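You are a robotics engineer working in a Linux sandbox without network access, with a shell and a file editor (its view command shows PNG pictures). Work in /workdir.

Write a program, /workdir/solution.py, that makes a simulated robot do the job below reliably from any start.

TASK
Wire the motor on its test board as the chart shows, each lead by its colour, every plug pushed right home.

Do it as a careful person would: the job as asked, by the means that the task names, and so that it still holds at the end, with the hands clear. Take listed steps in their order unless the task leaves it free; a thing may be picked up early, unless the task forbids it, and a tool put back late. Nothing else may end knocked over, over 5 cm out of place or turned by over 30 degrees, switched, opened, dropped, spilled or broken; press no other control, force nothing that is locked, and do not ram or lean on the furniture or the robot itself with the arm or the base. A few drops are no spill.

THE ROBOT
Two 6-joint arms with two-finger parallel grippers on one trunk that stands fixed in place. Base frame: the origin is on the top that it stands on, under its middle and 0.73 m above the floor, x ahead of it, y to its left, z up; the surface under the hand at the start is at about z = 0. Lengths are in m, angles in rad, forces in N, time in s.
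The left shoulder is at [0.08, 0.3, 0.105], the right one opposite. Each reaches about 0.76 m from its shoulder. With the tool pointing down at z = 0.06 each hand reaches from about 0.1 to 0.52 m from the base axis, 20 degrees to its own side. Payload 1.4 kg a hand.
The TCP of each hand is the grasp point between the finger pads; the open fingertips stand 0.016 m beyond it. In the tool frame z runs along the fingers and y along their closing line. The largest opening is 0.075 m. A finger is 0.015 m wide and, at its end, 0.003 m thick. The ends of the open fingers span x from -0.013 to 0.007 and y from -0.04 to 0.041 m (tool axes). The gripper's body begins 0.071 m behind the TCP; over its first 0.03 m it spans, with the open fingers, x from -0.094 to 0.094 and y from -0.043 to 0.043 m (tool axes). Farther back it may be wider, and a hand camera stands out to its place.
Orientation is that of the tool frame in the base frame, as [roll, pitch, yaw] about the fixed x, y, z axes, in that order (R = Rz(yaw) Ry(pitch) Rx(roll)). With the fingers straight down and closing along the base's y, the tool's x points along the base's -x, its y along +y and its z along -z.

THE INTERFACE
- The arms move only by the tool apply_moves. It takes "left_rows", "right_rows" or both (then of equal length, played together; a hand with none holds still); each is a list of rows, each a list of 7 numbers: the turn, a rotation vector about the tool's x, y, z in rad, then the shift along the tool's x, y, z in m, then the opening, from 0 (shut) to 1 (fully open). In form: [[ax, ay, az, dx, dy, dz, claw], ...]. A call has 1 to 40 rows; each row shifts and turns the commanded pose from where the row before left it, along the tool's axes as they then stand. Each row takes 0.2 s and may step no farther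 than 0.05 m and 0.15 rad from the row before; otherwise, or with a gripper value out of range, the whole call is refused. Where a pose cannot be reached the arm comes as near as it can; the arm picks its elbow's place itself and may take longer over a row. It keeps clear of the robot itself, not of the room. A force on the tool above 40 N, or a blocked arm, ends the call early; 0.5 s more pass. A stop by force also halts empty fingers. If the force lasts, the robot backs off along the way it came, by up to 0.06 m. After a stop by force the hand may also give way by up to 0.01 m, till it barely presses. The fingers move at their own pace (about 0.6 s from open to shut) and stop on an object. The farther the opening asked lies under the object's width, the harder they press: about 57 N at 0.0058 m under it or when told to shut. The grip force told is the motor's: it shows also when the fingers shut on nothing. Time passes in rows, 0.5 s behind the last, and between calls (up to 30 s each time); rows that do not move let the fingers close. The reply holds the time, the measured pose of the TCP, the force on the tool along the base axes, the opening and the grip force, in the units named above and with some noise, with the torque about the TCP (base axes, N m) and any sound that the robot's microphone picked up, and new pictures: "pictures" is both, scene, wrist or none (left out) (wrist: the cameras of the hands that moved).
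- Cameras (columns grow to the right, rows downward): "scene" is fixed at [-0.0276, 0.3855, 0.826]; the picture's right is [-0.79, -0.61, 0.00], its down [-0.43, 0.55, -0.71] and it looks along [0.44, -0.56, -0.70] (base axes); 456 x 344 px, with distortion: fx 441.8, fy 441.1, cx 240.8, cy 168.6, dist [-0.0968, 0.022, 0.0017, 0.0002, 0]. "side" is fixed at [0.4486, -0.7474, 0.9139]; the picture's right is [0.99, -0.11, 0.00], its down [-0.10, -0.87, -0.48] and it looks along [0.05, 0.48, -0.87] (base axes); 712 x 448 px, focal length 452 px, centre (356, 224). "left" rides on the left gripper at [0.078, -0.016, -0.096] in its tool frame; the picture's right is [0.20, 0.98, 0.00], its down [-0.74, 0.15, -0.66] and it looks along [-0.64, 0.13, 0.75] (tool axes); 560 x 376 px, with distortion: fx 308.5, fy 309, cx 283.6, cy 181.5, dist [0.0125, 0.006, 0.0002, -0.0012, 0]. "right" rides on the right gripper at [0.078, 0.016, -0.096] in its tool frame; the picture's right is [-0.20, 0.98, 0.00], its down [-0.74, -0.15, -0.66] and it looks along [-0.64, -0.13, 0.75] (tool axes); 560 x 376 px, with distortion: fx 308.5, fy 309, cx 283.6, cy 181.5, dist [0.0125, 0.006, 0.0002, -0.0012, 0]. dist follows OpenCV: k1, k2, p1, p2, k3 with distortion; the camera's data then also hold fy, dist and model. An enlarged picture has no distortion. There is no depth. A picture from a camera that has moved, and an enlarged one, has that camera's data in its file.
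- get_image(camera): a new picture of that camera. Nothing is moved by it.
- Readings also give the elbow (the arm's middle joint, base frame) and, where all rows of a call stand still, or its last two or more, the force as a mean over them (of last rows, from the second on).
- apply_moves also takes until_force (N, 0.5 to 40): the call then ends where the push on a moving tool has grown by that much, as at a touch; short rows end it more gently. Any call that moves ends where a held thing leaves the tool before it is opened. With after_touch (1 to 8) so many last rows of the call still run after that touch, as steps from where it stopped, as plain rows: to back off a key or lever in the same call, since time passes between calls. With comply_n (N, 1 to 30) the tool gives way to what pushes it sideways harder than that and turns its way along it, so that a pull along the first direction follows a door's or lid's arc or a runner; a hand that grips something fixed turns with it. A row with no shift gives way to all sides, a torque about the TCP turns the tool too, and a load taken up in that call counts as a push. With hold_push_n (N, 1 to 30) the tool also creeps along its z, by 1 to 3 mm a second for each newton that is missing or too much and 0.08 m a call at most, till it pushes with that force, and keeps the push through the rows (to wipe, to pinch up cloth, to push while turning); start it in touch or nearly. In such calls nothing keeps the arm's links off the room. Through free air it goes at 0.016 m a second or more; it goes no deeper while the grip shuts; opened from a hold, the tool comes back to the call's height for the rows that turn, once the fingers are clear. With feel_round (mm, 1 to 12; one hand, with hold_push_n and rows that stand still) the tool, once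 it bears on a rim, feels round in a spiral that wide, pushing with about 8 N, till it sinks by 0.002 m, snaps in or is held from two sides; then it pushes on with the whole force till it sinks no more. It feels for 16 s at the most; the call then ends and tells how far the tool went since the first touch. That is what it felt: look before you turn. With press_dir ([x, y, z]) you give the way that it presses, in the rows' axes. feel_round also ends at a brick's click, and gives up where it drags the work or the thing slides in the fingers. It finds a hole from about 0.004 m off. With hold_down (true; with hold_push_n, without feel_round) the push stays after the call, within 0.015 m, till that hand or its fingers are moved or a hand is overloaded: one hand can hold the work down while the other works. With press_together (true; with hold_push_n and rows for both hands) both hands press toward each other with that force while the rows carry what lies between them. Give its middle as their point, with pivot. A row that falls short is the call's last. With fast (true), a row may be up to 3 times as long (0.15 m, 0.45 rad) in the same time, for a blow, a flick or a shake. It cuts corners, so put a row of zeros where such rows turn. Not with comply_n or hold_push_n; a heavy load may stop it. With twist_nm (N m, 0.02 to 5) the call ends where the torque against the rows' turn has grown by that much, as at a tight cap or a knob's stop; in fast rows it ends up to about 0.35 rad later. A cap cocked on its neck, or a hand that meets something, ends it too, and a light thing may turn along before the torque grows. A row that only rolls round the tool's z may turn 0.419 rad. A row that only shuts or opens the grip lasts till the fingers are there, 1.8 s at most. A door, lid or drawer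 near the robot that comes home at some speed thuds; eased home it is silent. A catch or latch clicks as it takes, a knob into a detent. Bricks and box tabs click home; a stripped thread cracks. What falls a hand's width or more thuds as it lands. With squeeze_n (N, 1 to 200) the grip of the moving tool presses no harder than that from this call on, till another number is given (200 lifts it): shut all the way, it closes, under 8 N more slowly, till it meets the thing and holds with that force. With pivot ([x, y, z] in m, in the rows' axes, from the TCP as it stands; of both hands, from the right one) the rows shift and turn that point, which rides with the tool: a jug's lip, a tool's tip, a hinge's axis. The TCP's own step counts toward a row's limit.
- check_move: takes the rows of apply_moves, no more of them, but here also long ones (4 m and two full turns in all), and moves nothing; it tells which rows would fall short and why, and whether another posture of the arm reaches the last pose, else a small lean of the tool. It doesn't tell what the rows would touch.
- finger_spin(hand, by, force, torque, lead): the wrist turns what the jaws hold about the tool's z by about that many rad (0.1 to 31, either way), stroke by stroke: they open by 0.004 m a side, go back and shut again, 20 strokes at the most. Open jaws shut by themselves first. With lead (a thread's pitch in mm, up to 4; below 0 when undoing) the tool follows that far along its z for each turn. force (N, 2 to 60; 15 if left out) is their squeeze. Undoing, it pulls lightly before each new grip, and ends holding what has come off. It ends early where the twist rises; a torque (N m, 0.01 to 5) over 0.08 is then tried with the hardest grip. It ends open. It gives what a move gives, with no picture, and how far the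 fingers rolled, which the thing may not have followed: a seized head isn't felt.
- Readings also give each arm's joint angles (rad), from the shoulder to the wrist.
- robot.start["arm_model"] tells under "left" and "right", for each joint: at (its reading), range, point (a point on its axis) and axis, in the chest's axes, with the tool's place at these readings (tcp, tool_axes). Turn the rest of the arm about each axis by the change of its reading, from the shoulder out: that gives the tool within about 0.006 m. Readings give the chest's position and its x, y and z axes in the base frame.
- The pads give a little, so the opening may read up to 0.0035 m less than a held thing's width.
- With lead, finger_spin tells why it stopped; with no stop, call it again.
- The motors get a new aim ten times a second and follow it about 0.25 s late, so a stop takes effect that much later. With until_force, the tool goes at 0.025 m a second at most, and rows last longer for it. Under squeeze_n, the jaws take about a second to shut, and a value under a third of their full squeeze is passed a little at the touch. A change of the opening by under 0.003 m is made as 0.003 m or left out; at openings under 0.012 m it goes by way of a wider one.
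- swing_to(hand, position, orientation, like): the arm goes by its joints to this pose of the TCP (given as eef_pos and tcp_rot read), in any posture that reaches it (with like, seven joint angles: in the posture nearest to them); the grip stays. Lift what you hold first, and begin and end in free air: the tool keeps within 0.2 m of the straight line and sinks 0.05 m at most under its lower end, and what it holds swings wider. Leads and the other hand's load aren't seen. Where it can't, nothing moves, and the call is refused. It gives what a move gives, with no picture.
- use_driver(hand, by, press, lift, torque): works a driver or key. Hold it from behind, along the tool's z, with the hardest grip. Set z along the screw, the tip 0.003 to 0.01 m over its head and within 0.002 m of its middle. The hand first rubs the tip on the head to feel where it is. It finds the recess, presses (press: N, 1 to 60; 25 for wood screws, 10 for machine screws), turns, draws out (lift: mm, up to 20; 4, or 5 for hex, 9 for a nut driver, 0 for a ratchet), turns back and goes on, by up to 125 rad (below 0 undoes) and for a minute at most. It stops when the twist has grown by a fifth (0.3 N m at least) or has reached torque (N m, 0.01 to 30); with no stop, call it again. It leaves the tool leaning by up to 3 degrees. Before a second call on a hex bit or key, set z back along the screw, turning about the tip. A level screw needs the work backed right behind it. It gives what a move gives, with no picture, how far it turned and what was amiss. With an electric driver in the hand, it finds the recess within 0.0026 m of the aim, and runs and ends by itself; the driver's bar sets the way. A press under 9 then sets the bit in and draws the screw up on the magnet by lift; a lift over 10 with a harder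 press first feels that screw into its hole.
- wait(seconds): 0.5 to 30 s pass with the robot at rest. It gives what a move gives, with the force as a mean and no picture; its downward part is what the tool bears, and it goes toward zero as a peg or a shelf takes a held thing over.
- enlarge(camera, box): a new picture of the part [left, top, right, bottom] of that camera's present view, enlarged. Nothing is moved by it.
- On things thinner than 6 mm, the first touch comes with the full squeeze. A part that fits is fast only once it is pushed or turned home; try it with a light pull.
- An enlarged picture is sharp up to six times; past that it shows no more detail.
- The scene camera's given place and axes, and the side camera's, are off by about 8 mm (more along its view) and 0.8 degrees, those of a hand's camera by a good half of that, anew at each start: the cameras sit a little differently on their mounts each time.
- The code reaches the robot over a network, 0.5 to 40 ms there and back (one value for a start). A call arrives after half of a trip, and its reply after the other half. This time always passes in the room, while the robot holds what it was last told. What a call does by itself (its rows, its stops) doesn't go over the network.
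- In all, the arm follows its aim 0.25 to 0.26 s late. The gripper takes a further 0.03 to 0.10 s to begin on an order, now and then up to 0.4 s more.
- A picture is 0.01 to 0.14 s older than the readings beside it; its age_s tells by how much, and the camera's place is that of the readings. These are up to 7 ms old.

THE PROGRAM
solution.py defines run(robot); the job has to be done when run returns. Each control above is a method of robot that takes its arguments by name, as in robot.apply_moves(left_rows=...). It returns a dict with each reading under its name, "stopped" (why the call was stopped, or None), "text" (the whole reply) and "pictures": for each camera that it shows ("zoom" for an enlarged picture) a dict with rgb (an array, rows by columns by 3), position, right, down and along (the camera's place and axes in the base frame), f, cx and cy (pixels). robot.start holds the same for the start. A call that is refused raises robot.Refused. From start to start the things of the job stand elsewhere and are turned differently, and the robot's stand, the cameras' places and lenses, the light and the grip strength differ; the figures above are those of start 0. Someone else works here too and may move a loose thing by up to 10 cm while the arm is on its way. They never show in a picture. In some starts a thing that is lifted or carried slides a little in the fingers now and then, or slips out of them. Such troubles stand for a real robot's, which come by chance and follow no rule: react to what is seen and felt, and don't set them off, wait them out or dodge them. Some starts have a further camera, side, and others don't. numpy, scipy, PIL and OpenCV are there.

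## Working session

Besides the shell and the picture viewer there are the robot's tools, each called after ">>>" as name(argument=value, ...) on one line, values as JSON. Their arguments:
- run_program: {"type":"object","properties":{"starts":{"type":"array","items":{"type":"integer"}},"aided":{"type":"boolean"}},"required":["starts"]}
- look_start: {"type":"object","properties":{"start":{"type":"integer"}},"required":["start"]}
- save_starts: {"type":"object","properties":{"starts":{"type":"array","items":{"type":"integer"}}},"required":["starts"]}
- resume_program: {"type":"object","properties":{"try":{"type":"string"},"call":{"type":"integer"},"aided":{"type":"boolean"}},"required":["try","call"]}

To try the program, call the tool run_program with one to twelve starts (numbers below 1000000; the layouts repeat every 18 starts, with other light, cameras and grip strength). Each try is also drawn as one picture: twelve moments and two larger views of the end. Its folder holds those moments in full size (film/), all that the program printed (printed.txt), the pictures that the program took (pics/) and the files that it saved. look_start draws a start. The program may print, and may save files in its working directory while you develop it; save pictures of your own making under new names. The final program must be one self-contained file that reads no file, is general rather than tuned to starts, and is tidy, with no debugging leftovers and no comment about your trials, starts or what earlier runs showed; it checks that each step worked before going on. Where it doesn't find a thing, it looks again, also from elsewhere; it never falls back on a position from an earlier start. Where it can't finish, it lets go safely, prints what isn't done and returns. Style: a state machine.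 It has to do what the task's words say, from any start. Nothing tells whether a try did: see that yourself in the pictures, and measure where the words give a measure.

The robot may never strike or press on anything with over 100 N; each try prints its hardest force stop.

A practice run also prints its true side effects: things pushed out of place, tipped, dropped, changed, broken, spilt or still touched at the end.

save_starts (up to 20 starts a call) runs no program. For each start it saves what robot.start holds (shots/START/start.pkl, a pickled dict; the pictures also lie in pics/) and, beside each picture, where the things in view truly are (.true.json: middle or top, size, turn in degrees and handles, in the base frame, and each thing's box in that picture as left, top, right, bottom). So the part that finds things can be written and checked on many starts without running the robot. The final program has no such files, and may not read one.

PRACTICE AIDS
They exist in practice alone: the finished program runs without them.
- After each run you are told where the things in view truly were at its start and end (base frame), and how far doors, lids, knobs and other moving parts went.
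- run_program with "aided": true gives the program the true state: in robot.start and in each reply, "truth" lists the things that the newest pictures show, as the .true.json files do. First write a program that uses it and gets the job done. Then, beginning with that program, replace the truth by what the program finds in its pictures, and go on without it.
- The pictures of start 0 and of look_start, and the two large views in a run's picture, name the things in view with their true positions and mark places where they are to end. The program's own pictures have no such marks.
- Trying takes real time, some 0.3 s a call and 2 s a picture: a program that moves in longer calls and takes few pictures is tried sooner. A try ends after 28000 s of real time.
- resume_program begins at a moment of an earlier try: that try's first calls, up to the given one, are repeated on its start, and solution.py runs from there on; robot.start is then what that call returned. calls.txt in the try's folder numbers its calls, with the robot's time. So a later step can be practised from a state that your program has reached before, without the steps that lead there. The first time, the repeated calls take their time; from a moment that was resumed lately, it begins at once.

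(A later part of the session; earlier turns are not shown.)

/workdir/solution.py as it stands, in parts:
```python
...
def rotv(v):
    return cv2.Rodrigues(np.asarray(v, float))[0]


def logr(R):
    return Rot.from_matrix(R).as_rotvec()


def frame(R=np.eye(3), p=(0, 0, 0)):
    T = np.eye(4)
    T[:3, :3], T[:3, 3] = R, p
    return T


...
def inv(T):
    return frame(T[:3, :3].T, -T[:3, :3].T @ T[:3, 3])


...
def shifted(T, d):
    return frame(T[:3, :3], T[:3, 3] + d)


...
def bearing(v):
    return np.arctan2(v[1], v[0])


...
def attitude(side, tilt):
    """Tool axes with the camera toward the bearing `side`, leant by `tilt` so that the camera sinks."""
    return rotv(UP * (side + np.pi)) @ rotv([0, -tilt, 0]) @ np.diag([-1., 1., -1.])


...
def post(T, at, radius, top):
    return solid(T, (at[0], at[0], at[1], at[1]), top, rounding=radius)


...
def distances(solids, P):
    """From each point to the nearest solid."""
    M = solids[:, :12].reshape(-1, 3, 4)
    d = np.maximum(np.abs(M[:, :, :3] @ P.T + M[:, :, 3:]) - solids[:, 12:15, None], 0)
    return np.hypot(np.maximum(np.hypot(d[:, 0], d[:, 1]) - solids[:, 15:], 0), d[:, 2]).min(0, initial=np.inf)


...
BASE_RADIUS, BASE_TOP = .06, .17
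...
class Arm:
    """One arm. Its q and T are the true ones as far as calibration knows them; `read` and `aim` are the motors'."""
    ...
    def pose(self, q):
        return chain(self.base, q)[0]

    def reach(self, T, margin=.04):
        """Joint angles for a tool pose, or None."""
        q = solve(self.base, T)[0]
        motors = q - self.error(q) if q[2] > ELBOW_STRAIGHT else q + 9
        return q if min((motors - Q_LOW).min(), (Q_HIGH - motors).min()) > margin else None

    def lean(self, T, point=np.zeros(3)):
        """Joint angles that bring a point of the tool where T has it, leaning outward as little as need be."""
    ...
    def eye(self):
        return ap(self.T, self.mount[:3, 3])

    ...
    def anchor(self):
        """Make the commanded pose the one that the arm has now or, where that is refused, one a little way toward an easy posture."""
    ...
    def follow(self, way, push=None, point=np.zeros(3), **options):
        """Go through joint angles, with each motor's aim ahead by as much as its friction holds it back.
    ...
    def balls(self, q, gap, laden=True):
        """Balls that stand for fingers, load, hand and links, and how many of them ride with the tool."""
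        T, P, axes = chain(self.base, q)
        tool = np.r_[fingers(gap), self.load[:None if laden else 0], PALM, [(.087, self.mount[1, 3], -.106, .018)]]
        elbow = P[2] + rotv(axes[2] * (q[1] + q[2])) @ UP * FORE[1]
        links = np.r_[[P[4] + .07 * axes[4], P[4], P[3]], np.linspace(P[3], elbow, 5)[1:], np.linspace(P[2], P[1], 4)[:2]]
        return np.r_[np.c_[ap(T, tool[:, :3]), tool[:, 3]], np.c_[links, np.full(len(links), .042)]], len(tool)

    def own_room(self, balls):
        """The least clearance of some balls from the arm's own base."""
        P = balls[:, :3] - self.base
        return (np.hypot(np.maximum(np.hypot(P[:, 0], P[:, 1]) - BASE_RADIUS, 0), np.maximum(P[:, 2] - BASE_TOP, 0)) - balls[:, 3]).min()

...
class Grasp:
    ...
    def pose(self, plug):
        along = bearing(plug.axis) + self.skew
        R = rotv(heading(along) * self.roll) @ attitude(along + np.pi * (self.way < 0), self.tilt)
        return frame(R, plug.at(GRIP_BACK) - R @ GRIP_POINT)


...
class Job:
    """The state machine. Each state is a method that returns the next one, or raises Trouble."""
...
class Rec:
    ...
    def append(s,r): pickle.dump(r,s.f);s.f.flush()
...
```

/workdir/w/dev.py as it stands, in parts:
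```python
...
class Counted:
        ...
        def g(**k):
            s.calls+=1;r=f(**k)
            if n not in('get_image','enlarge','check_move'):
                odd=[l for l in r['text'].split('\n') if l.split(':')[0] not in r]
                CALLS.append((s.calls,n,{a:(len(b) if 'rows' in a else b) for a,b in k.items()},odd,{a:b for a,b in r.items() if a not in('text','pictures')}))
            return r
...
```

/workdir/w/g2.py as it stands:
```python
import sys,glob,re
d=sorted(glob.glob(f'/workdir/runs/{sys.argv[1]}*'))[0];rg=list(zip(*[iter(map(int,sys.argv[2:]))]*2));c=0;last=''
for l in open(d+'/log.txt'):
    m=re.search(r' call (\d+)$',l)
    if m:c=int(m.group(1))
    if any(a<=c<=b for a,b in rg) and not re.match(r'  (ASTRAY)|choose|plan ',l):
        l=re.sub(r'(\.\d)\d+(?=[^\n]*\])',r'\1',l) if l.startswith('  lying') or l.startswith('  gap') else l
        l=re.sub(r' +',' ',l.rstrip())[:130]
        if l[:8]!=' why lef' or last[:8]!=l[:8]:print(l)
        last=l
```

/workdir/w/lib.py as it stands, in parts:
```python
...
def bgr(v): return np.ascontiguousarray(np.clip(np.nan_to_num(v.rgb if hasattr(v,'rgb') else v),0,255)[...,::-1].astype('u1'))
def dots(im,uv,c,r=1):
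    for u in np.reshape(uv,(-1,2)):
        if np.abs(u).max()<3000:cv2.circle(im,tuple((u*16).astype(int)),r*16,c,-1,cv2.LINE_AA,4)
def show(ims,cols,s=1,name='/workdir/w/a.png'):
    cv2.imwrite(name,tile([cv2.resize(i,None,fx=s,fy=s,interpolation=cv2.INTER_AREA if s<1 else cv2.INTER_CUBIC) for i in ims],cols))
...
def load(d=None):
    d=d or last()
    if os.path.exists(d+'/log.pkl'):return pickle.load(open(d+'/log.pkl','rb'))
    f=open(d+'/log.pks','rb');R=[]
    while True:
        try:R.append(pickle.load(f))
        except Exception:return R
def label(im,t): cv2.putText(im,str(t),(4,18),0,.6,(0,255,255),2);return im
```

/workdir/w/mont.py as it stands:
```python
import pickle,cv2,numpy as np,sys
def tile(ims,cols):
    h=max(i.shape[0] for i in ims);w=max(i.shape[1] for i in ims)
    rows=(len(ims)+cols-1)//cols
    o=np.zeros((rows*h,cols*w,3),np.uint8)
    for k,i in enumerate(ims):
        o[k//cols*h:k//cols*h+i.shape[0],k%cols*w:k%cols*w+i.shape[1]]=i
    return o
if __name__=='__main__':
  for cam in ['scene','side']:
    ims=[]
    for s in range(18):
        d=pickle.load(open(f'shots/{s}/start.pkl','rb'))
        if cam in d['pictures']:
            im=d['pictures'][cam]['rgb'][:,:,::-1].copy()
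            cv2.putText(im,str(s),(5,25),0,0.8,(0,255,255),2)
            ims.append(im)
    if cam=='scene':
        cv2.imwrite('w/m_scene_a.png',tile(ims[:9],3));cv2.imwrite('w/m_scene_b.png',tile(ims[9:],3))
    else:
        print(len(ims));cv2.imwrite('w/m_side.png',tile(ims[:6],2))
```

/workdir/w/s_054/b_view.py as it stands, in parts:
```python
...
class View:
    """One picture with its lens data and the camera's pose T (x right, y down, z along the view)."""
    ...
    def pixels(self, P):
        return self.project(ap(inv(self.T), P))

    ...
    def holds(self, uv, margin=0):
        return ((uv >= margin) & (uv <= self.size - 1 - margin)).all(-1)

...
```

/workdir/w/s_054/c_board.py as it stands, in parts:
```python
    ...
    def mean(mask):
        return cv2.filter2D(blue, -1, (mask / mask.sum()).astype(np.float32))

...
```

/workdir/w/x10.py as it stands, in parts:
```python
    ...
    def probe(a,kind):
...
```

View /workdir/w/a.png

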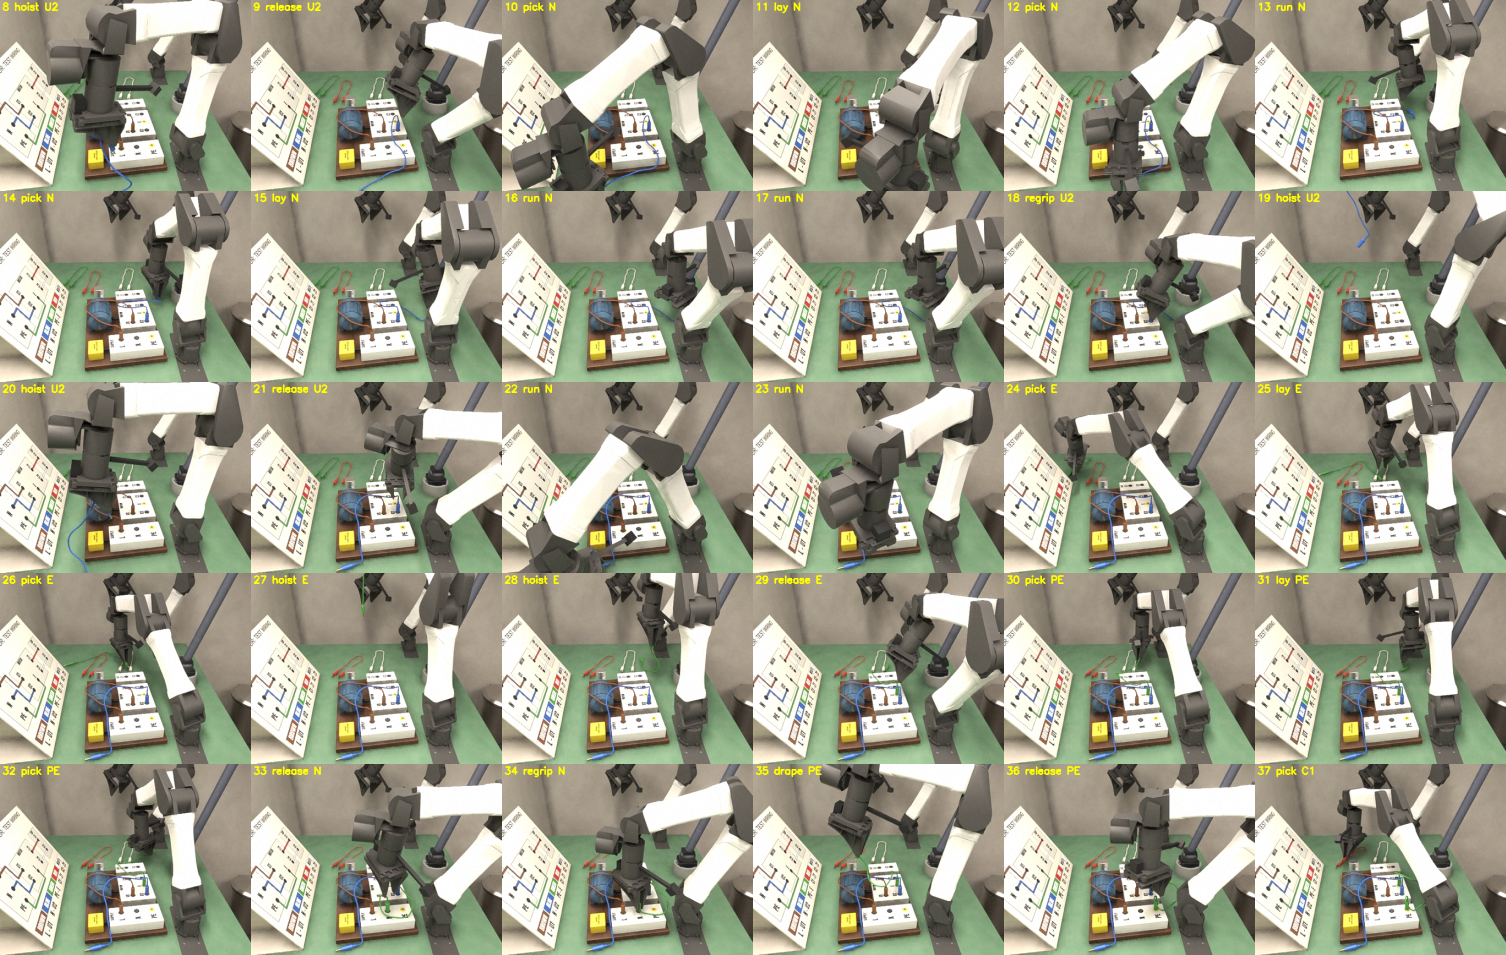

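```bash
cd /workdir/w; python3 g2.py 054_start107 1610 2400 | grep -v ' pull' | cut -c1-150
```

```text
seek blue N call 1612
TROUBLE the blue plug is out of reach
seek blue N call 1616
TROUBLE the blue plug is out of reach
seek blue N call 1620
TROUBLE the blue plug is out of reach
unplug blue N call 1624
 hold ('U2',) left 29 1.86
 board [ 0.829 -0.522 0.587] [-0.185 0.236 0.176] 8 10 8 4 6 8 8 6 8 0
 out U2 0.1 0.57
 regripped 0.0105 [ 0.2 0.4 0.2 -0.2 -0.2 0.2]
hoist blue U2 call 1652
 spot [-0.38 -0. 0. ]
hover blue U2 call 1679
 plugging left 2.1 40
 held [11.533 0.737 40.318] [31.827 0.447] 0.8
aim blue U2 call 1685
 board [-0.751 -2.113 -0.51 ] [ 0.665 -0.544 -0.498] 2 0 0 0 1 1 0 10 0 0
 aimed 0.8 [-0.3 -0.2 -2.5 -0.7 -0.6 0. ]
enter blue U2 call 1694
 entry [0. 1. 3.1] [ 7.3 -4.6 12. ] N [ 7.3 -4.6 12. -1.3 -2.3 0.3]
press blue U2 call 1698
 why left hand would fall short: row 1 (row 1: the arm would meet the robot's body; short by 0.009 m and 0.035 rad; no clear postu
 press 9:17.5/7.6 11.5:17.9/14.7 14:18.0/17.7 16.5:17.8/19.6 18:17.8/19.7 20:17.8/15.6 23:17.9/17.0 26:17.9/15.7 [11.4 -7.6 17.9 -
hover blue U2 call 1735
 plugging left 2.35 -50
 held [12.369 0.354 38.9 ] [30.552 0.088] 0.91
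aim blue U2 call 1741
TROUBLE the sockets are not seen
lay blue U2 call 1743
 laid [-0.24 0.06 0.006] 0
locate blue U2 call 1751
 located [-5.712 -1.531 1.657] -1.0 0 2 0 0 0 2 0 10 0 2
 located [ -4.466 -32.454 -0.083] 8.6 6 8 0 8 10 10 8 6 8 6
seek blue U2 call 1757
 plan left [-0.196 0.081 0.006] -37 1.75 1 [ 0. 0. -5.] 40
approach blue U2 call 1766
 lying True [ 3.7 -2.0 0. ] -3 1.7 fit [-0.9 -0.8 -1.5] [3.8 0.8] 0.68
pick blue U2 call 1770
 lying True [2.4 1.3 1.5] -3 1.7 fit [ 0.1 1.9 -2.9] [3.2 9.3] 0.45
 gap 0.0 [ 1.3 0.4 -4.4] 1.732 -2.0
 grip 0.0105 [-3.303 2.694 13.981] 94
rear blue U2 call 1785
 hold ('U2',) left 17 1.48
hoist blue U2 call 1785
 spot [ 0.3 -0.16 0. ]
rear blue U2 call 1812
 hold ('U2',) left 17 1.48
 site [ 0.156 -0.089 0.028] -154 [66. 27.958]
 wall [ 6.3 -0.9]
 arc 3.3:38+27/20 2.3:29+21/34 2.0:26+15/37 2.6:22+8/38 2.8:-1+3/35
 held [ 8.202 -0.231 52.591] [20.544 -0.589] 0.76
hoist blue U2 call 1840
 spot [-0.3 0.1 0. ]
hover blue U2 call 1867
 plugging left 0.75 30
 held [ 8.731 0.264 52.385] [21.36 0.233] 0.88
 joint [ 8.866 0.052 51.791] [20.652 -0.079] 0.8
aim blue U2 call 1873
 board [ 1.078 -0.01 0.863] [-0.273 0.157 0.074] 6 4 8 8 8 10 8 6 6 6
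 aimed 0.7 [ 0.4 -0. -3.7 -0. -0.3 -0.5]
enter blue U2 call 1882
 entry [ 0.4 -0.3 2.5] [ 0.8 -1. 4.6] N [ 0.7 -1.7 10. -1.1 -0.5 0.5]
press blue U2 call 1888
 press 9:11.1/9.7 11.5:13.2/12.5 14:18.0/14.5* 16.5:18.6/21.0* [ 1. -3.4 18.6 -2.2 -0.7 0.6]
release blue U2 call 1898
 board [ 0.786 -0.184 0.968] [-0.275 -0.032 -0.168] 6 10 10 8 5 10 8 6 4 6
 out U2 -0.3 0.49
seek blue N call 1906
 plan left [-0.182 0.08 0.006] 125 1.72 1 [48. 0. 35.] 179
approach blue N call 1909
 lying True [-1.4 -4.6 0. ] 15 1.7 fit [-1.5 7.4 3.6] [-13.6 -10.7] 0.55
pick blue N call 1913
 lying True [ 1.3 -5.4 -2.2] 15 1.7 fit [-1.0 3.9 1.5 ] [-15.0 -10.9] 0.52
 gap 0.0 [ 0.9 -1.7 0.8] 1.732 -9.7
 grip 0.0105 [-4.38 3.779 9.549] 110
rear blue N call 1928
lay blue N call 1928
 laid [-0.03 -0.21 0.006] 5
seek blue N call 1946
 plan left [-0.012 -0.184 0.006] -77 1.89 1 [-12. 0. 5.] 21
approach blue N call 1949
 lying True [1.3 1.1 0. ] -2 1.9 fit [-2.6 -0.9 4.6] [2.5 2.5] 0.68
pick blue N call 1953
 lying True [ 3.6 1.0 -4.6] -1 1.9 fit [-3.2 -1.5 4.2] [1.2 2.2] 0.69
 gap 0.0 [ 0.5 -3.8 0.5] 1.732 -7.5
 grip 0.0105 [-2.138 2.895 8.921] 98
rear blue N call 1966
 hold ('N',) left 29 1.38
 site [ 0.156 -0.089 0.028] -154 [66. 31.512]
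 why left hand would fall short: row 3, 4, 5, 6, 7, 8 (row 3: the arm would meet the robot's body; short by 0.019 m and 0.052 rad;
TROUBLE a move was stopped: stopped in row 4 (left hand): the arm was blocked (forearm on the robot's body); the commanded pose is
lay blue N call 1972
 why left hand would fall short: row 2, 3, 4, 5, 6 (row 2: the arm would meet the robot's body; short by 0.017 m and 0.052 rad; no
 laid [ 0.18 -0.21 0.006] 10
locate blue N call 1991
 located [ 0.639 -0.546 0.51 ] -0.2 0 0 0 4 8 8 8 6 0 6
seek blue N call 1994
 plan left [ 0.173 -0.21 0.006] -121 1.94 1 [ 0. 0. -5.] 0
approach blue N call 1997
 lying True [-3.6 0.1 0. ] 0 1.9 fit [ 0.6 -0.0 4.7] [-0.0 2.0] 0.57
pick blue N call 2001
 lying True [ 0.2 -1.2 -4.7] 0 1.9 fit [-1.1 0.8 5.3] [-0.1 2.5] 0.64
 gap 0.0 [-0.4 -0.4 3.6 ] 1.732 -10.1
 grip 0.0105 [-2.227 0.993 6.254] 88
rear blue N call 2018
 hold ('N',) left 29 1.38
 site [ 0.156 -0.089 0.028] -154 [66. 21.621]
 wall [-2. 1.8]
 arc 3.3:47+21/23 2.3:36+21/29 1.7:29+16/34 1.6:25+15/35 1.9:16+14/34 1.6:11+14/33
 held [11.92 0.166 44.04 ] [28.461 -0.21 ] 0.99
hover blue N call 2046
 plugging left 1.25 -50
 held [11.997 0.37 44.122] [28.969 0.014] 1.02
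 joint [12.027 0.254 43.928] [28.604 -0.078] 1.0
aim blue N call 2065
 board [-0.061 0.626 -0.056] [0.089 0.151 0.045] 6 10 8 4 8 4 0 2 0 0
 aimed 0.7 [-0.1 0.1 -4.4 -0.3 -0.3 -0.3]
enter blue N call 2084
 entry [-0.4 0.8 2.9] [ 0.1 -0.5 5.4] N [ 0.8 -1.1 11.5 -0.3 -0.9 0.1]
press blue N call 2090
 press 9:12.0/7.7 11.5:13.6/12.2 14:14.5/15.6 16.5:18.6/17.0* 18:18.6/23.3* [ 0.8 -0.8 18.6 -0.3 -2.1 -0.2]
release blue N call 2102
 board [-0.61 0.843 -0.073] [ 0.028 0.222 -0.008] 6 6 8 6 8 4 4 4 1 0
 out N 0.3 0.56
inspect blue N call 2110
 board [-0.447 0.796 -0.741] [0.12 0.419 0.154] 6 4 0 8 4 2 6 0 4 0
 out L 0.4 0.69
 out N -0.0 0.49
 out PE 0.6 0.0
 out U1 0.2 0.46
inspect blue None call 2117
 board [-0.424 0.909 -0.694] [0.15 0.382 0.141] 6 4 0 8 4 2 6 0 4 0
 out PE 0.6 0.0
 out U2 0.7 0.44
inspect blue None call 2120
 board [-0.398 1.022 -0.654] [0.175 0.389 0.133] 6 4 0 8 4 2 6 0 3 0
 out PE 0.5 0.0
 out U2 0.7 0.45
inspect blue None call 2123
 board [-0.07 1.624 -0.073] [ 0.147 -0.058 -0.062] 0 0 0 0 0 4 8 4 2 2
 out E 10.8 0.0
 out Z2 -0.1 0.42
inspect blue None call 2128
 board [ 2.377 3.152 -1.938] [ 0.841 -0.272 -0.119] 1 0 0 8 0 10 7 5 8 5
 out E -2.5 0.0
 out Z1 0.2 0.57
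 out Z2 0.6 0.56
seek green E call 2134
TROUBLE the green plug is out of reach
seek green E call 2144
 plan left [-0.164 -0.028 0.024] -165 1.79 1 [-12. 0. 30.] 85
approach green E call 2150
 lying False [0. 0. 0.] 0 1.79 fit None
TROUBLE the plug is not where it was
seek green E call 2155
 plan left [-0.135 -0.045 0.056] 104 1.65 1 [ 12. 0. -20.] 38
approach green E call 2161
 lying True [ -4.4 28.1 -32. ] 99 1.77 fit None
 lying False [0. 0. 0.] 0 1.6 fit [ 0.1 -2.9 0.5] [-0.4 4.5] 0.46
pick green E call 2166
 why left hand would fall short: row 2, 3 (row 2: the arm would meet the robot's body; short by 0.006 m and 0.017 rad; no clear po
 lying False [0. 0. 0.] 0 0.4 fit [-0.6 1.0 0.2] [-0.8 3.0] 0.52
 why left hand would fall short: row 2 (row 2: the arm would meet the robot's body; short by 0.029 m and 0.052 rad; no clear postu
 gap 0.0 [ 1.5 0.3 -1.8] 0.022 -5.6
 grip 0.0105 [-2.866 -1.814 12.084] 73
rear green E call 2191
 hold ('E',) left 29 1.45
 site [ 0.003 -0.107 0.028] 90 [59.195 14. ]
 wall [0.6 0.2]
 arc 3.3:35+13/24 2.3:16+13/28
 held [18.172 0.171 43.993] [36.197 -0.138] 0.78
hover green E call 2213
 plugging left 1.35 70
 held [17.323 0.869 46.439] [39.621 0.346] 0.97
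 joint [17.411 0.484 46.071] [38.923 0.009] 0.89
aim green E call 2221
 board [ 0.7 -0.981 1.172] [-0.513 0.465 -0.067] 8 8 9 4 8 10 4 6 8 6
 aimed 0.3 [-0. 0.1 -2.8 -0.1 -0.2 0.2]
enter green E call 2238
 entry [-0.9 -0.1 3. ] [ 0.3 -1.8 5.9] N [ 0.9 -2.5 9.7 -0.7 -0.5 -0.3]
press green E call 2244
 press 9:9.9/10.6 11.5:10.3/13.8 14:10.5/16.3 16.5:10.9/20.3 18:11.5/21.2 20:13.4/22.5 23:14.7/24.4 26:15.6/28.2 [ 1.3 -7.8 15.6 -
hover green E call 2277
 plugging left 1.78 60
 held [18.058 0.561 45.408] [40.152 0.169] 0.95
aim green E call 2283
 board [ 0.141 -0.435 0.971] [-0.382 0.525 0.083] 8 8 10 4 8 10 7 7 8 6
 aimed 0.7 [ 0.3 0. -4.5 0.1 -0.1 0.1]
enter green E call 2286
 entry [-1.8 0.3 1.2] [-1.8 -0.1 3.9] [-1.1 -1.6 5.7] N [-1.1 -3.1 10. -0.9 0. -0.5]
press green E call 2294
 press 9:10.4/11.3 11.5:10.4/16.2 14:10.4/17.7 16.5:11.6/18.7 18:12.6/20.8 20:14.1/22.5 23:14.9/25.6 26:20.1/16.5* [-0.6 -9.4 20.1
release green E call 2312
 board [-0.713 -1.696 1.256] [-0.646 0.559 -0.31 ] 8 8 10 4 8 8 8 7 6 4
 out E -0.1 0.54
inspect green E call 2320
 board [0.893 0.748 0.901] [-0.196 0.325 0.077] 1 0 0 8 2 8 4 6 5 6
 out E -1.0 0.55
inspect green None call 2324
 board [-0.817 1.406 -0.156] [0.109 0.179 0.093] 0 0 0 0 0 0 0 0 8 6
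 out C1 -0.9 0.63
 out C2 0.1 0.5
inspect green None call 2329
finish green None call 2329
cpu 343.017792988
```

```bash
cd /workdir/w; python3 f.py 054_start107 film 5 .7 58 20
```

```text
/workdir/runs/054_start107 78
```

View /workdir/w/a.png

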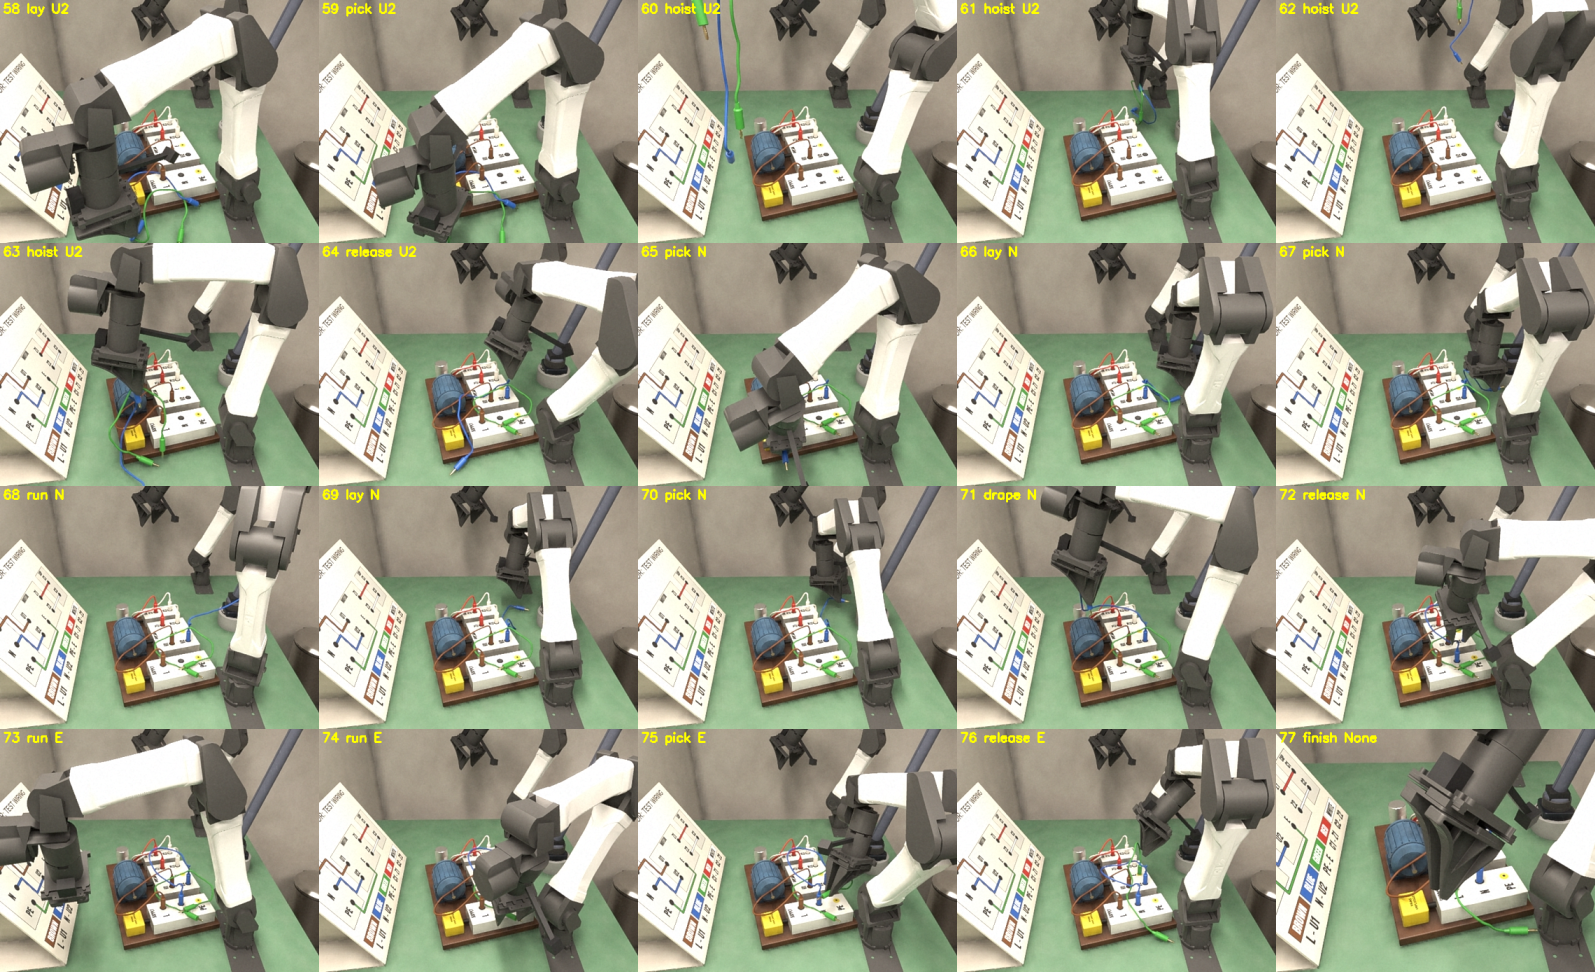

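```bash
cd /workdir/w; grep -l guard.pkl *.py; cat t64.py t65.py | head -70; grep -h "meet the robot" ../runs/05[34]*/log.txt | sed 's/row [0-9, ]*//; s/[0-9.]* m and [0-9.]* rad//' | cut -c1-200 | sort | uniq -c | sort -rn | head; grep -c "why" ../runs/05[34]*/log.txt
```

```text
t13.py
exec(open('/workdir/w/lib.py').read())
class Rb:
    start=pickle.load(open('/workdir/shots/1/start.pkl','rb'))
for d in sorted(glob.glob('/workdir/runs/052*')):
    C,A=pickle.load(open(d+'/calls.pkl','rb'))
    for n,name,args,odd,r in C:
        if n<32 and r['stopped']:
            h='left' if 'left_rows' in args else 'right';a=Arm(Rb,h);a.note(r);b,c=a.balls(a.read,FULL_GAP);i=np.argmax(np.abs(b[:,1])+b[:,3])
            print(d[-7:],n,h,a.read.round(2),i,c,b[i].round(3),round(abs(b[i,1])+b[i,3],3),r['stopped'][30:75])
ims=[]
for s in range(18):
    f=f'/workdir/shots/{s}/pics/000_scene.png'
    if os.path.exists(f):ims.append(label(cv2.imread(f),s))
    else:print(s,os.listdir(f'/workdir/shots/{s}/pics')[:5])
show(ims,5,.85)
exec(open('/workdir/w/lib.py').read())
import re
class Rb:
    start=pickle.load(open('/workdir/shots/1/start.pkl','rb'))
for d in sorted(glob.glob('/workdir/runs/04[4-9]*'))+['/workdir/runs/052_start41']:
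    try:C,A=pickle.load(open(d+'/calls.pkl','rb'))
    except Exception:continue
    l=[l for l in open(d+'/log.txt') if l.startswith('cal ')]
    if not l or len(C)<200:continue
    m=re.search(r'\] \[(.*)\] (\S+)$',l[0]);x,y=map(float,m.group(1).split());yaw=float(m.group(2));B=flat(x,y,rad(yaw));T=flat(x,y,rad(-45 if yaw>-62 else -90 if yaw<-76 else yaw));out=[]
    for h in('left','right'):
        a=Arm(Rb,h);ex=[]
        for n,name,args,odd,r in C:
            a.note(r);b,c=a.balls(a.read,a.span);p=ap(inv(T),b[:,:3]);ex.append([(p[:,0]+b[:,3]).max(),(p[:,1]+b[:,3]).max()])
        ex=np.array(ex);out.append(f'{h} x {ex[:,0].max():.2f}@{C[ex[:,0].argmax()][0]} y {ex[:,1].max():.2f}@{C[ex[:,1].argmax()][0]} last {ex[-1].round(2)}')
    print(d[14:],round(x,3),round(y,3),round(yaw),*out,[ (n,r['stopped'][-90:-45]) for n,name,args,odd,r in C if r['stopped'] and 'outside' in r['stopped']][:3])
      5   why right hand would fall short: (row 2: the arm would meet the robot's body; short by ; no clear posture reaches the last pose from here)
      4   why right hand would fall short: (row 1: the arm would meet the robot's body; short by ; no clear posture reaches the last pose from here)
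      4   why left hand would fall short: (row 1: the arm would meet the robot's body; short by ; another posture of the arm reaches the last pose)
      3   why left hand would fall short: (row 4: the arm would meet the robot's body; short by ; no clear posture reaches the last pose from here; it does with the tool turned by [0.0
      3   why left hand would fall short: (row 2: the arm would meet the robot's body; short by ; no clear posture reaches the last pose from here; it does with the tool turned by [0.419,
      3   why left hand would fall short: (row 2: the arm would meet the robot's body; short by ; no clear posture reaches the last pose from here; it does with the tool turned by [0.401,
      2   why left hand would fall short: (row 4: the arm would meet the robot's body; short by ; no clear posture reaches the last pose from here; it does with the tool turned by [
      2   why left hand would fall short: (row 3: the arm would meet the robot's body; short by ; no clear posture reaches the last pose from here; it does with the tool turned by [0.
      2   why left hand would fall short: (row 2: the arm would meet the robot's body; short by ; no clear posture reaches the last pose from here; it does with the tool turned by [0.401
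      2   why left hand would fall short: (row 2: the arm would meet the robot's body; short by ; no clear posture reaches the last pose from here; it does with the tool turned b
../runs/053_start40/log.txt:0
../runs/053_start47/log.txt:1
../runs/053_start54/log.txt:0
../runs/053_start64/log.txt:0
../runs/053_start65/log.txt:0
../runs/053_start71/log.txt:5
../runs/053_start82/log.txt:20
../runs/053_start89/log.txt:0
../runs/054_start100/log.txt:1
../runs/054_start107/log.txt:18
../runs/054_start19/log.txt:0
../runs/054_start30/log.txt:0
../runs/054_start38/log.txt:0
../runs/054_start40/log.txt:1
../runs/054_start42/log.txt:10
../runs/054_start44/log.txt:0
../runs/054_start83/log.txt:0
```

```bash
cd /workdir/w; cat t13.py | head -30; cat probe.py | head -40; python3 -c "
import pickle;g=pickle.load(open('guard.pkl','rb'));print(type(g),len(g));print(g[0] if isinstance(g,list) else list(g)[:4])"; for s in 42 100 40; do python3 g2.py 054_start$s 0 9999 | grep -B7 -A2 -m1 " why" | cut -c1-140; echo; done
```

```text
exec(open('w/lib.py').read())
G=pickle.load(open('w/guard.pkl','rb'));rows=[]
for z,tilt,turn,yaw,r,why in G:
    T=frame(attitude(np.pi+yaw+rad(turn),rad(tilt)),r*heading(yaw)+z*UP)
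    if 'body' not in why:continue
    q=solve(np.zeros(3),T)[0];_,Pj,ax=chain(np.zeros(3),q)
    tool=np.r_[fingers(.011),PALM,[(.087,-.016,-.106,.018)]];Pw=ap(T,tool[:,:3])
    own=np.hypot(np.maximum(np.hypot(Pw[:,0],Pw[:,1])-.07,0),np.maximum(Pw[:,2]-.17,0))-tool[:,3]
    pole=np.hypot(Pw[:,0]+.04,Pw[:,1]+.3)-.045-tool[:,3]
    c=Pw[-1]@rotv(UP*q[0])
    rows.append((own.min(),own.argmin(),pole.min(),z,tilt,turn,yaw,r,*c,*q[1:]))
rows=np.array(sorted(rows,reverse=True));np.set_printoptions(precision=3,linewidth=200);print(rows[:36]);print(np.percentile(rows[36:,0],[0,25,50,75,100]))

def run(robot):
    import pickle
    j=Job(robot);out=[]
    L,Rt=j.arms
    def rows(a,Ts):
        r=[];now=a.read_pose
        for T in Ts:
            d=inv(now)@T;r.append([*logr(d[:3,:3]).tolist(),*d[:3,3].tolist(),0.3]);now=T
        return r
    L.gap=Rt.gap=.012
    Rt.follow([np.array([-.6,-.55,.35,1.,0,0])])
    L.follow([np.array([-.25,0,.6,.9,0,0])]);L.anchor()
    for r in (.10,.115,.13,.145,.16):
        hole=L.base+r*heading(rad(-15))+.05*UP
        for al in (-5,5,15,25,35):
            held=held_plug(rad(al))
            for turn in range(-100,101,20):
                T=plugging_pose(held,hole-PIN_LENGTH*UP,UP,bearing(L.base-hole)+rad(turn))
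                q=L.reach(T,.03)
                if q is None:continue
                balls,count=L.balls(q,.012)
                t=robot.check_move(left_rows=rows(L,[shifted(T,.1*heading(rad(-15))+.05*UP),T]))['text']
                out.append(('left',r,al,turn,L.own_room(balls[:count]),q,t))
    L.follow([np.array([.6,-.55,.35,1.,0,0])]);Rt.follow([np.array([1.2,-.55,.35,1.,0,0])]);Rt.follow([np.array([1.2,.3,.2,.4,0,0])]);Rt.anchor()
    for r in (.10,.115,.13):
        hole=L.base+r*heading(rad(-20))+.05*UP
        for al in (35,40,45,50):
            held=held_plug(rad(al))
            for turn in (-20,0,20,40):
                T=plugging_pose(held,hole-PIN_LENGTH*UP,UP,bearing(Rt.base-hole)+rad(turn))
                q=Rt.reach(T,.03)
                if q is None:continue
                balls,count=Rt.balls(q,.012)
                t=robot.check_move(right_rows=rows(Rt,[shifted(T,.08*unit(Rt.base-hole)+.05*UP),T]))['text']
                out.append(('right',r,al,turn,L.own_room(balls[:count]),q,t))
    pickle.dump(out,open('probe.pkl','wb'))
<class 'list'> 121
(np.float64(0.09), 51.532458742815464, np.int64(30), np.float64(0.0), 0.1209375, "left hand would fall short: row 2 (row 2: the arm would meet the robot's body; short by 0.008 m and 0.0 rad; n")
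 board [-0.056 0.373 0.722] [ 0.432 0.226 -0.012] 6 10 0 6 0 0 8 0 0 0
 out U1 0.4 0.71
seek blue N call 928
 plan right [ 0.221 -0.172 0.006] 160 1.93 1 [ 0. 0. -5.] 0
approach blue N call 931
 lying True [ 0.3 -1.5 0. ] 0 1.9 fit [-1.0 -2.0 -0.5] [-0.2 -1.5 ] 0.71
pick blue N call 935
 why right hand would fall short: row 2, 3, 4 (row 2: the arm would meet the robot's body; short by 0.011 m and 0.0 rad; no clear 
 lying True [0.7 0.7 0.5] 0 1.9 fit [-0.6 -0.3 -0.4] [-0.1 -1.3] 0.71
 why right hand would fall short: row 2, 3 (row 2: the arm would meet the robot's body; short by 0.023 m and 0.0 rad; no clear pos

 out C1 0.0 0.7
seek red Z1 call 1219
 plan left [ 0.333 -0.153 0.006] -37 1.94 -1 [ 0. 0. 10.] 46
approach red Z1 call 1222
 lying True [-1.4 -2.2 -0. ] 2 1.7 fit [-0.0 0.2 0.8] [0.3 0.1] 0.8
pick red Z1 call 1226
 lying True [-0.7 0.4 -0.8] 0 1.8 fit [-0.1 1.1 0.8] [-0.0 -0.0] 0.79
 why left hand would fall short: row 5 (row 5: the arm would meet the robot's body; short by 0.005 m and 0.0 rad; no clear posture
 gap 0.0 [ 0.1 -1.5 -0.2] 0.077 -6.9
 grip 0.0105 [-4.717 0.506 10.955] -80

 out C2 0.6 0.66
seek white Z2 call 1283
 plan left [ 0.344 -0.146 0.006] -18 1.95 -1 [ 0. 0. 15.] 49
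approach white Z2 call 1289
 lying True [-0.5 -4.6 0. ] 2 1.8 fit [0.3 2.1 1.3] [-1.1 0.2] 0.79
pick white Z2 call 1293
 lying True [-0.4 -0.5 -1.3] 1 1.8 fit [-0.2 1.2 0.0] [-0.6 0.0] 0.78
 why left hand would fall short: row 4, 5, 6, 7 (row 4: the arm would meet the robot's body; short by 0.008 m and 0.017 rad; no cl
 gap 0.0 [-0.4 -7.0 -0.5] 1.732 -7.1
 grip 0.0104 [-9.483 1.377 13.063] -75
Exception ignored on flushing sys.stdout:
BrokenPipeError: [Errno 32] Broken pipe
```

```bash
cd /workdir/w; cat > probe2.py <<'E'

def run(robot):
    import pickle
    j=Job(robot);out=[]
    L,Rt=j.arms
    def rows(a,Ts):
        r=[];now=a.read_pose
        for T in Ts:
            d=inv(now)@T;r.append([*logr(d[:3,:3]).tolist(),*d[:3,3].tolist(),0.4]);now=T
        return r
    L.gap=Rt.gap=.03
    Rt.follow([np.array([-.3,-.7,.35,1.2,0,0])])
    L.follow([np.array([-.5,.2,.3,.9,0,0])]);L.anchor()
    rng=np.random.default_rng(int(abs(robot.start['pictures']['scene']['position'][0])*1e4))
    body=np.array([post(np.eye(4),(.02,0),.032,1.),post(np.eye(4),(.02,0),.05,.03),post(np.eye(4),Rt.base,BASE_RADIUS,BASE_TOP)])
    while len(out)<1500:
        at=np.array([rng.uniform(-.02,.3),rng.uniform(-.28,.4),rng.uniform(.01,.09) if rng.random()<.7 else rng.uniform(.09,.4)])
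        T=frame(attitude(bearing(L.base-at)+rng.uniform(-2,2),rng.uniform(-.5,.7)),at)
        T[:3,:3]=rotv(rng.normal(0,.1,3))@T[:3,:3]
        q=L.reach(T,.06)
        if q is None or q[0]<-1.75:continue
        b,c=L.balls(q,.03)
        room=min((distances(body,b[:,:3])-b[:,3]).min(),L.own_room(b[:c]))
        if not -.012<room<.05:continue
        pre=L.lean(shifted(T,[.1,0,.04]))
        if pre is None:continue
        t=robot.check_move(left_rows=rows(L,[L.pose(pre),T]))['text']
        out.append((q,pre,room,t))
    pickle.dump(out,open('probe.pkl','wb'))
E
cd ..; cp solution.py w/sol_054.py; cat s/*.py > solution.py; echo 'def P(*a):pass' >> solution.py; cat w/probe2.py >> solution.py
```

```text
(no output)
```

>>> run_program(starts=[1,2])

```text
start 1: the program ran to its end; ended at 56 s after 1507 calls; force stops 0; side effects: tb board is still touched; picture: runs/055_start1/film.png
truly, at the start (base frame, m): brown lead middle [0.427, -0.263, 0.002]; brown plug middle [0.396, -0.152, 0.006], turned 12.0 degrees; brown plug middle [0.432, -0.148, 0.006], turned 8.0 degrees; blue lead middle [0.162, -0.236, 0.002]; blue plug middle [0.108, -0.134, 0.006], turned 21.0 degrees; blue plug middle [0.142, -0.123, 0.006], turned 21.0 degrees; green lead middle [0.484, -0.232, 0.002]; green plug middle [0.468, -0.118, 0.006], turned 5.0 degrees; green plug middle [0.504, -0.119, 0.006], turned 1.0 degrees; red lead middle [0.308, -0.181, 0.003]; red plug middle [0.319, -0.073, 0.006], turned 160.0 degrees; red plug middle [0.351, -0.07, 0.006], turned 162.0 degrees; white lead middle [0.265, -0.186, 0.003]; white plug middle [0.201, -0.089, 0.006], turned -153.0 degrees; white plug middle [0.234, -0.077, 0.006], turned -158.0 degrees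; motor test board middle [0.282, 0.168, 0.048], turned -87.0 degrees
truly, at the end (base frame, m): brown lead middle [0.427, -0.263, 0.002]; brown plug middle [0.396, -0.152, 0.006], turned 12.0 degrees; brown plug middle [0.432, -0.148, 0.006], turned 8.0 degrees; blue lead middle [0.162, -0.236, 0.002]; blue plug middle [0.108, -0.134, 0.006], turned 21.0 degrees; blue plug middle [0.142, -0.123, 0.006], turned 21.0 degrees; green lead middle [0.484, -0.232, 0.002]; green plug middle [0.468, -0.118, 0.006], turned 5.0 degrees; green plug middle [0.504, -0.119, 0.006], turned 1.0 degrees; red lead middle [0.308, -0.181, 0.003]; red plug middle [0.319, -0.073, 0.006], turned 160.0 degrees; red plug middle [0.351, -0.07, 0.006], turned 162.0 degrees; white lead middle [0.265, -0.186, 0.003]; white plug middle [0.201, -0.089, 0.006], turned -153.0 degrees; white plug middle [0.234, -0.077, 0.006], turned -158.0 degrees; motor test board middle [0.282, 0.168, 0.048], turned -87.0 degrees

start 2: the program crashed; ended at 6 s after 6 calls; force stops 1, the hardest at 40 N; side effects: tb board is still touched; picture: runs/055_start2/film.png
truly, at the start (base frame, m): brown lead middle [0.399, -0.294, 0.002]; brown plug middle [0.405, -0.181, 0.006], turned -6.0 degrees; brown plug middle [0.418, -0.183, 0.006], turned 173.0 degrees; blue lead middle [0.151, -0.247, 0.002]; blue plug middle [0.144, -0.132, 0.006], turned -3.0 degrees; blue plug middle [0.18, -0.135, 0.006], turned -3.0 degrees; green lead middle [0.482, -0.227, 0.002]; green plug middle [0.485, -0.115, 0.006], turned 164.0 degrees; green plug middle [0.52, -0.116, 0.006], turned 165.0 degrees; red lead middle [0.381, -0.189, 0.004]; red plug middle [0.371, -0.085, 0.006], turned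 11.0 degrees; red plug middle [0.406, -0.076, 0.006], turned -162.0 degrees; white lead middle [0.34, -0.169, 0.002]; white plug middle [0.279, -0.072, 0.006], turned 29.0 degrees; white plug middle [0.312, -0.058, 0.006], turned 26.0 degrees; wiring chart middle [0.539, 0.192, 0.133], turned -90.0 degrees
truly, at the end (base frame, m): brown lead middle [0.399, -0.294, 0.002]; brown plug middle [0.405, -0.181, 0.006], turned -6.0 degrees; brown plug middle [0.418, -0.183, 0.006], turned 173.0 degrees; blue lead middle [0.151, -0.247, 0.002]; blue plug middle [0.144, -0.132, 0.006], turned -3.0 degrees; blue plug middle [0.18, -0.135, 0.006], turned -3.0 degrees; green lead middle [0.482, -0.227, 0.002]; green plug middle [0.485, -0.115, 0.006], turned 164.0 degrees; green plug middle [0.52, -0.116, 0.006], turned 165.0 degrees; red lead middle [0.381, -0.189, 0.004]; red plug middle [0.371, -0.085, 0.006], turned 11.0 degrees; red plug middle [0.406, -0.076, 0.006], turned -162.0 degrees; white lead middle [0.34, -0.169, 0.002]; white plug middle [0.279, -0.072, 0.006], turned 29.0 degrees; white plug middle [0.312, -0.058, 0.006], turned 26.0 degrees; motor test board middle [0.269, 0.165, 0.048], turned -82.0 degrees
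Traceback (most recent call last):
  File "solution.py", line 2097, in run
    L.follow([np.array([-.5,.2,.3,.9,0,0])]);L.anchor()
    ~~~~~~~~^^^^^^^^^^^^^^^^^^^^^^^^^^^^^^^^
  File "solution.py", line 592, in follow
    heard = self.send(aims, **options)
  File "solution.py", line 563, in send
    raise Stopped(f'a move was stopped: {self.reply["stopped"]}')
<run_path>.Stopped: a move was stopped: stopped in row 6 (left hand): the force on the tool passed its limit at 40 N (the readings are from after the stop); the commanded pose is now the measured one
```

```bash
cd /workdir; cp w/sol_054.py solution.py; cd w; cat > t72.py <<'E'
exec(open('/workdir/w/lib.py').read())
import re,collections
class Rb:
    start=pickle.load(open('/workdir/shots/1/start.pkl','rb'))
L=Arm(Rb,'left');D=pickle.load(open('../runs/055_start1/probe.pkl','rb'))
print(collections.Counter(re.sub(r'[\d.\-]+','',t)[:90] for _,_,_,t in D).most_common(8))
rows=[]
for q,pre,room,t in D:
    if 'row 1' in t or ('fall short' in t and 'body' not in t):continue
    b,c=L.balls(q,.03);hit='body' in t
    m=re.search(r'short by ([\d.]+) m',t)
    pole=np.hypot(b[:,0]-.02,b[:,1])-b[:,3];oth=distances(np.array([post(np.eye(4),(.06,-.3),BASE_RADIUS,BASE_TOP)]),b[:,:3])-b[:,3]
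    rows.append((hit,float(m[1]) if m else 0,pole.min(),pole.argmin(),L.own_room(b[:c]),oth.min(),q,b))
pickle.dump(rows,open('p2.pkl','wb'))
A=np.array([r[:6] for r in rows],float);print(len(A),A[:,0].sum())
for name,k,others in (('pole',2,(A[:,4]>.05)&(A[:,5]>.05)),('own',4,A[:,2]>.09),('other',5,A[:,2]>.09)):
    print(name)
    for lo in np.arange(-.015,.085,.005):
        s=others&(A[:,k]>=lo)&(A[:,k]<lo+.005)
        if s.any():print('  %.3f n=%d hit=%d'%(lo,s.sum(),A[s,0].sum()),dict(collections.Counter(A[s&(A[:,0]>0),3].astype(int).tolist())) if k==2 else '')
E
python3 t72.py
```

```text
[('every row is in reach', 1256), ("left hand would fall short: row  (row : the arm would meet the robot's body; short by  m a", 195), ("left hand would fall short: row ,  (row : the arm would meet the robot's body; short by  m", 35), ('left hand would fall short: row ,  (row : joint  at its end ( is at the shoulder); short b', 10), ('left hand would fall short: row  (row : the arm would meet the other arm; short by  m and ', 3), ('left hand would fall short: row  (row : joint  at its end ( is at the shoulder); short by ', 1)]
1451 195.0
pole
  0.015 n=1 hit=1 {0: 1}
  0.020 n=41 hit=4 {8: 1, 25: 2, 27: 1}
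  0.025 n=47 hit=5 {4: 1, 24: 1, 25: 2, 20: 1}
  0.030 n=40 hit=3 {20: 2, 9: 1}
  0.035 n=53 hit=0 {}
  0.040 n=56 hit=0 {}
  0.045 n=46 hit=0 {}
  0.050 n=53 hit=0 {}
  0.055 n=44 hit=0 {}
  0.060 n=39 hit=0 {}
  0.065 n=54 hit=0 {}
  0.070 n=44 hit=0 {}
  0.075 n=53 hit=0 {}
  0.080 n=26 hit=0 {}
own
  -0.015 n=18 hit=15 
  -0.010 n=71 hit=54 
  -0.005 n=45 hit=23 
  0.000 n=46 hit=18 
  0.005 n=52 hit=12 
  0.010 n=51 hit=8 
  0.015 n=47 hit=4 
  0.020 n=51 hit=4 
  0.025 n=40 hit=0 
  0.030 n=59 hit=1 
  0.035 n=45 hit=0 
  0.040 n=49 hit=1 
  0.045 n=50 hit=1 
  0.080 n=1 hit=0 
other
  -0.015 n=1 hit=0 
  0.015 n=1 hit=0 
  0.020 n=1 hit=0 
  0.035 n=1 hit=0 
  0.040 n=3 hit=0 
  0.045 n=1 hit=0 
```

```bash
cd /workdir/w; cat > t73.py <<'E'
exec(open('/workdir/w/lib.py').read())
ims=[]
for s in range(18):
    st=pickle.load(open(f'/workdir/shots/{s}/start.pkl','rb'))
    for cam in ('scene','side'):
        if cam not in st['pictures']:continue
        v=View(st['pictures'][cam]);im=bgr(v)
        P=np.array([(.02+.032*np.cos(a),.032*np.sin(a),z) for z in np.arange(0,.7,.05) for a in np.arange(12)*np.pi/6])
        uv=v.pixels(P)
        if v.holds(uv).mean()<.3:continue
        dots(im,uv,(0,255,255));ims.append(label(cv2.resize(im,(456,int(456*im.shape[0]/im.shape[1]))),f'{s} {cam} {v.T[:3,3].round(2)}'))
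print(len(ims));show(ims[:15],5,.9)
E
python3 t73.py
```

```text
34
```

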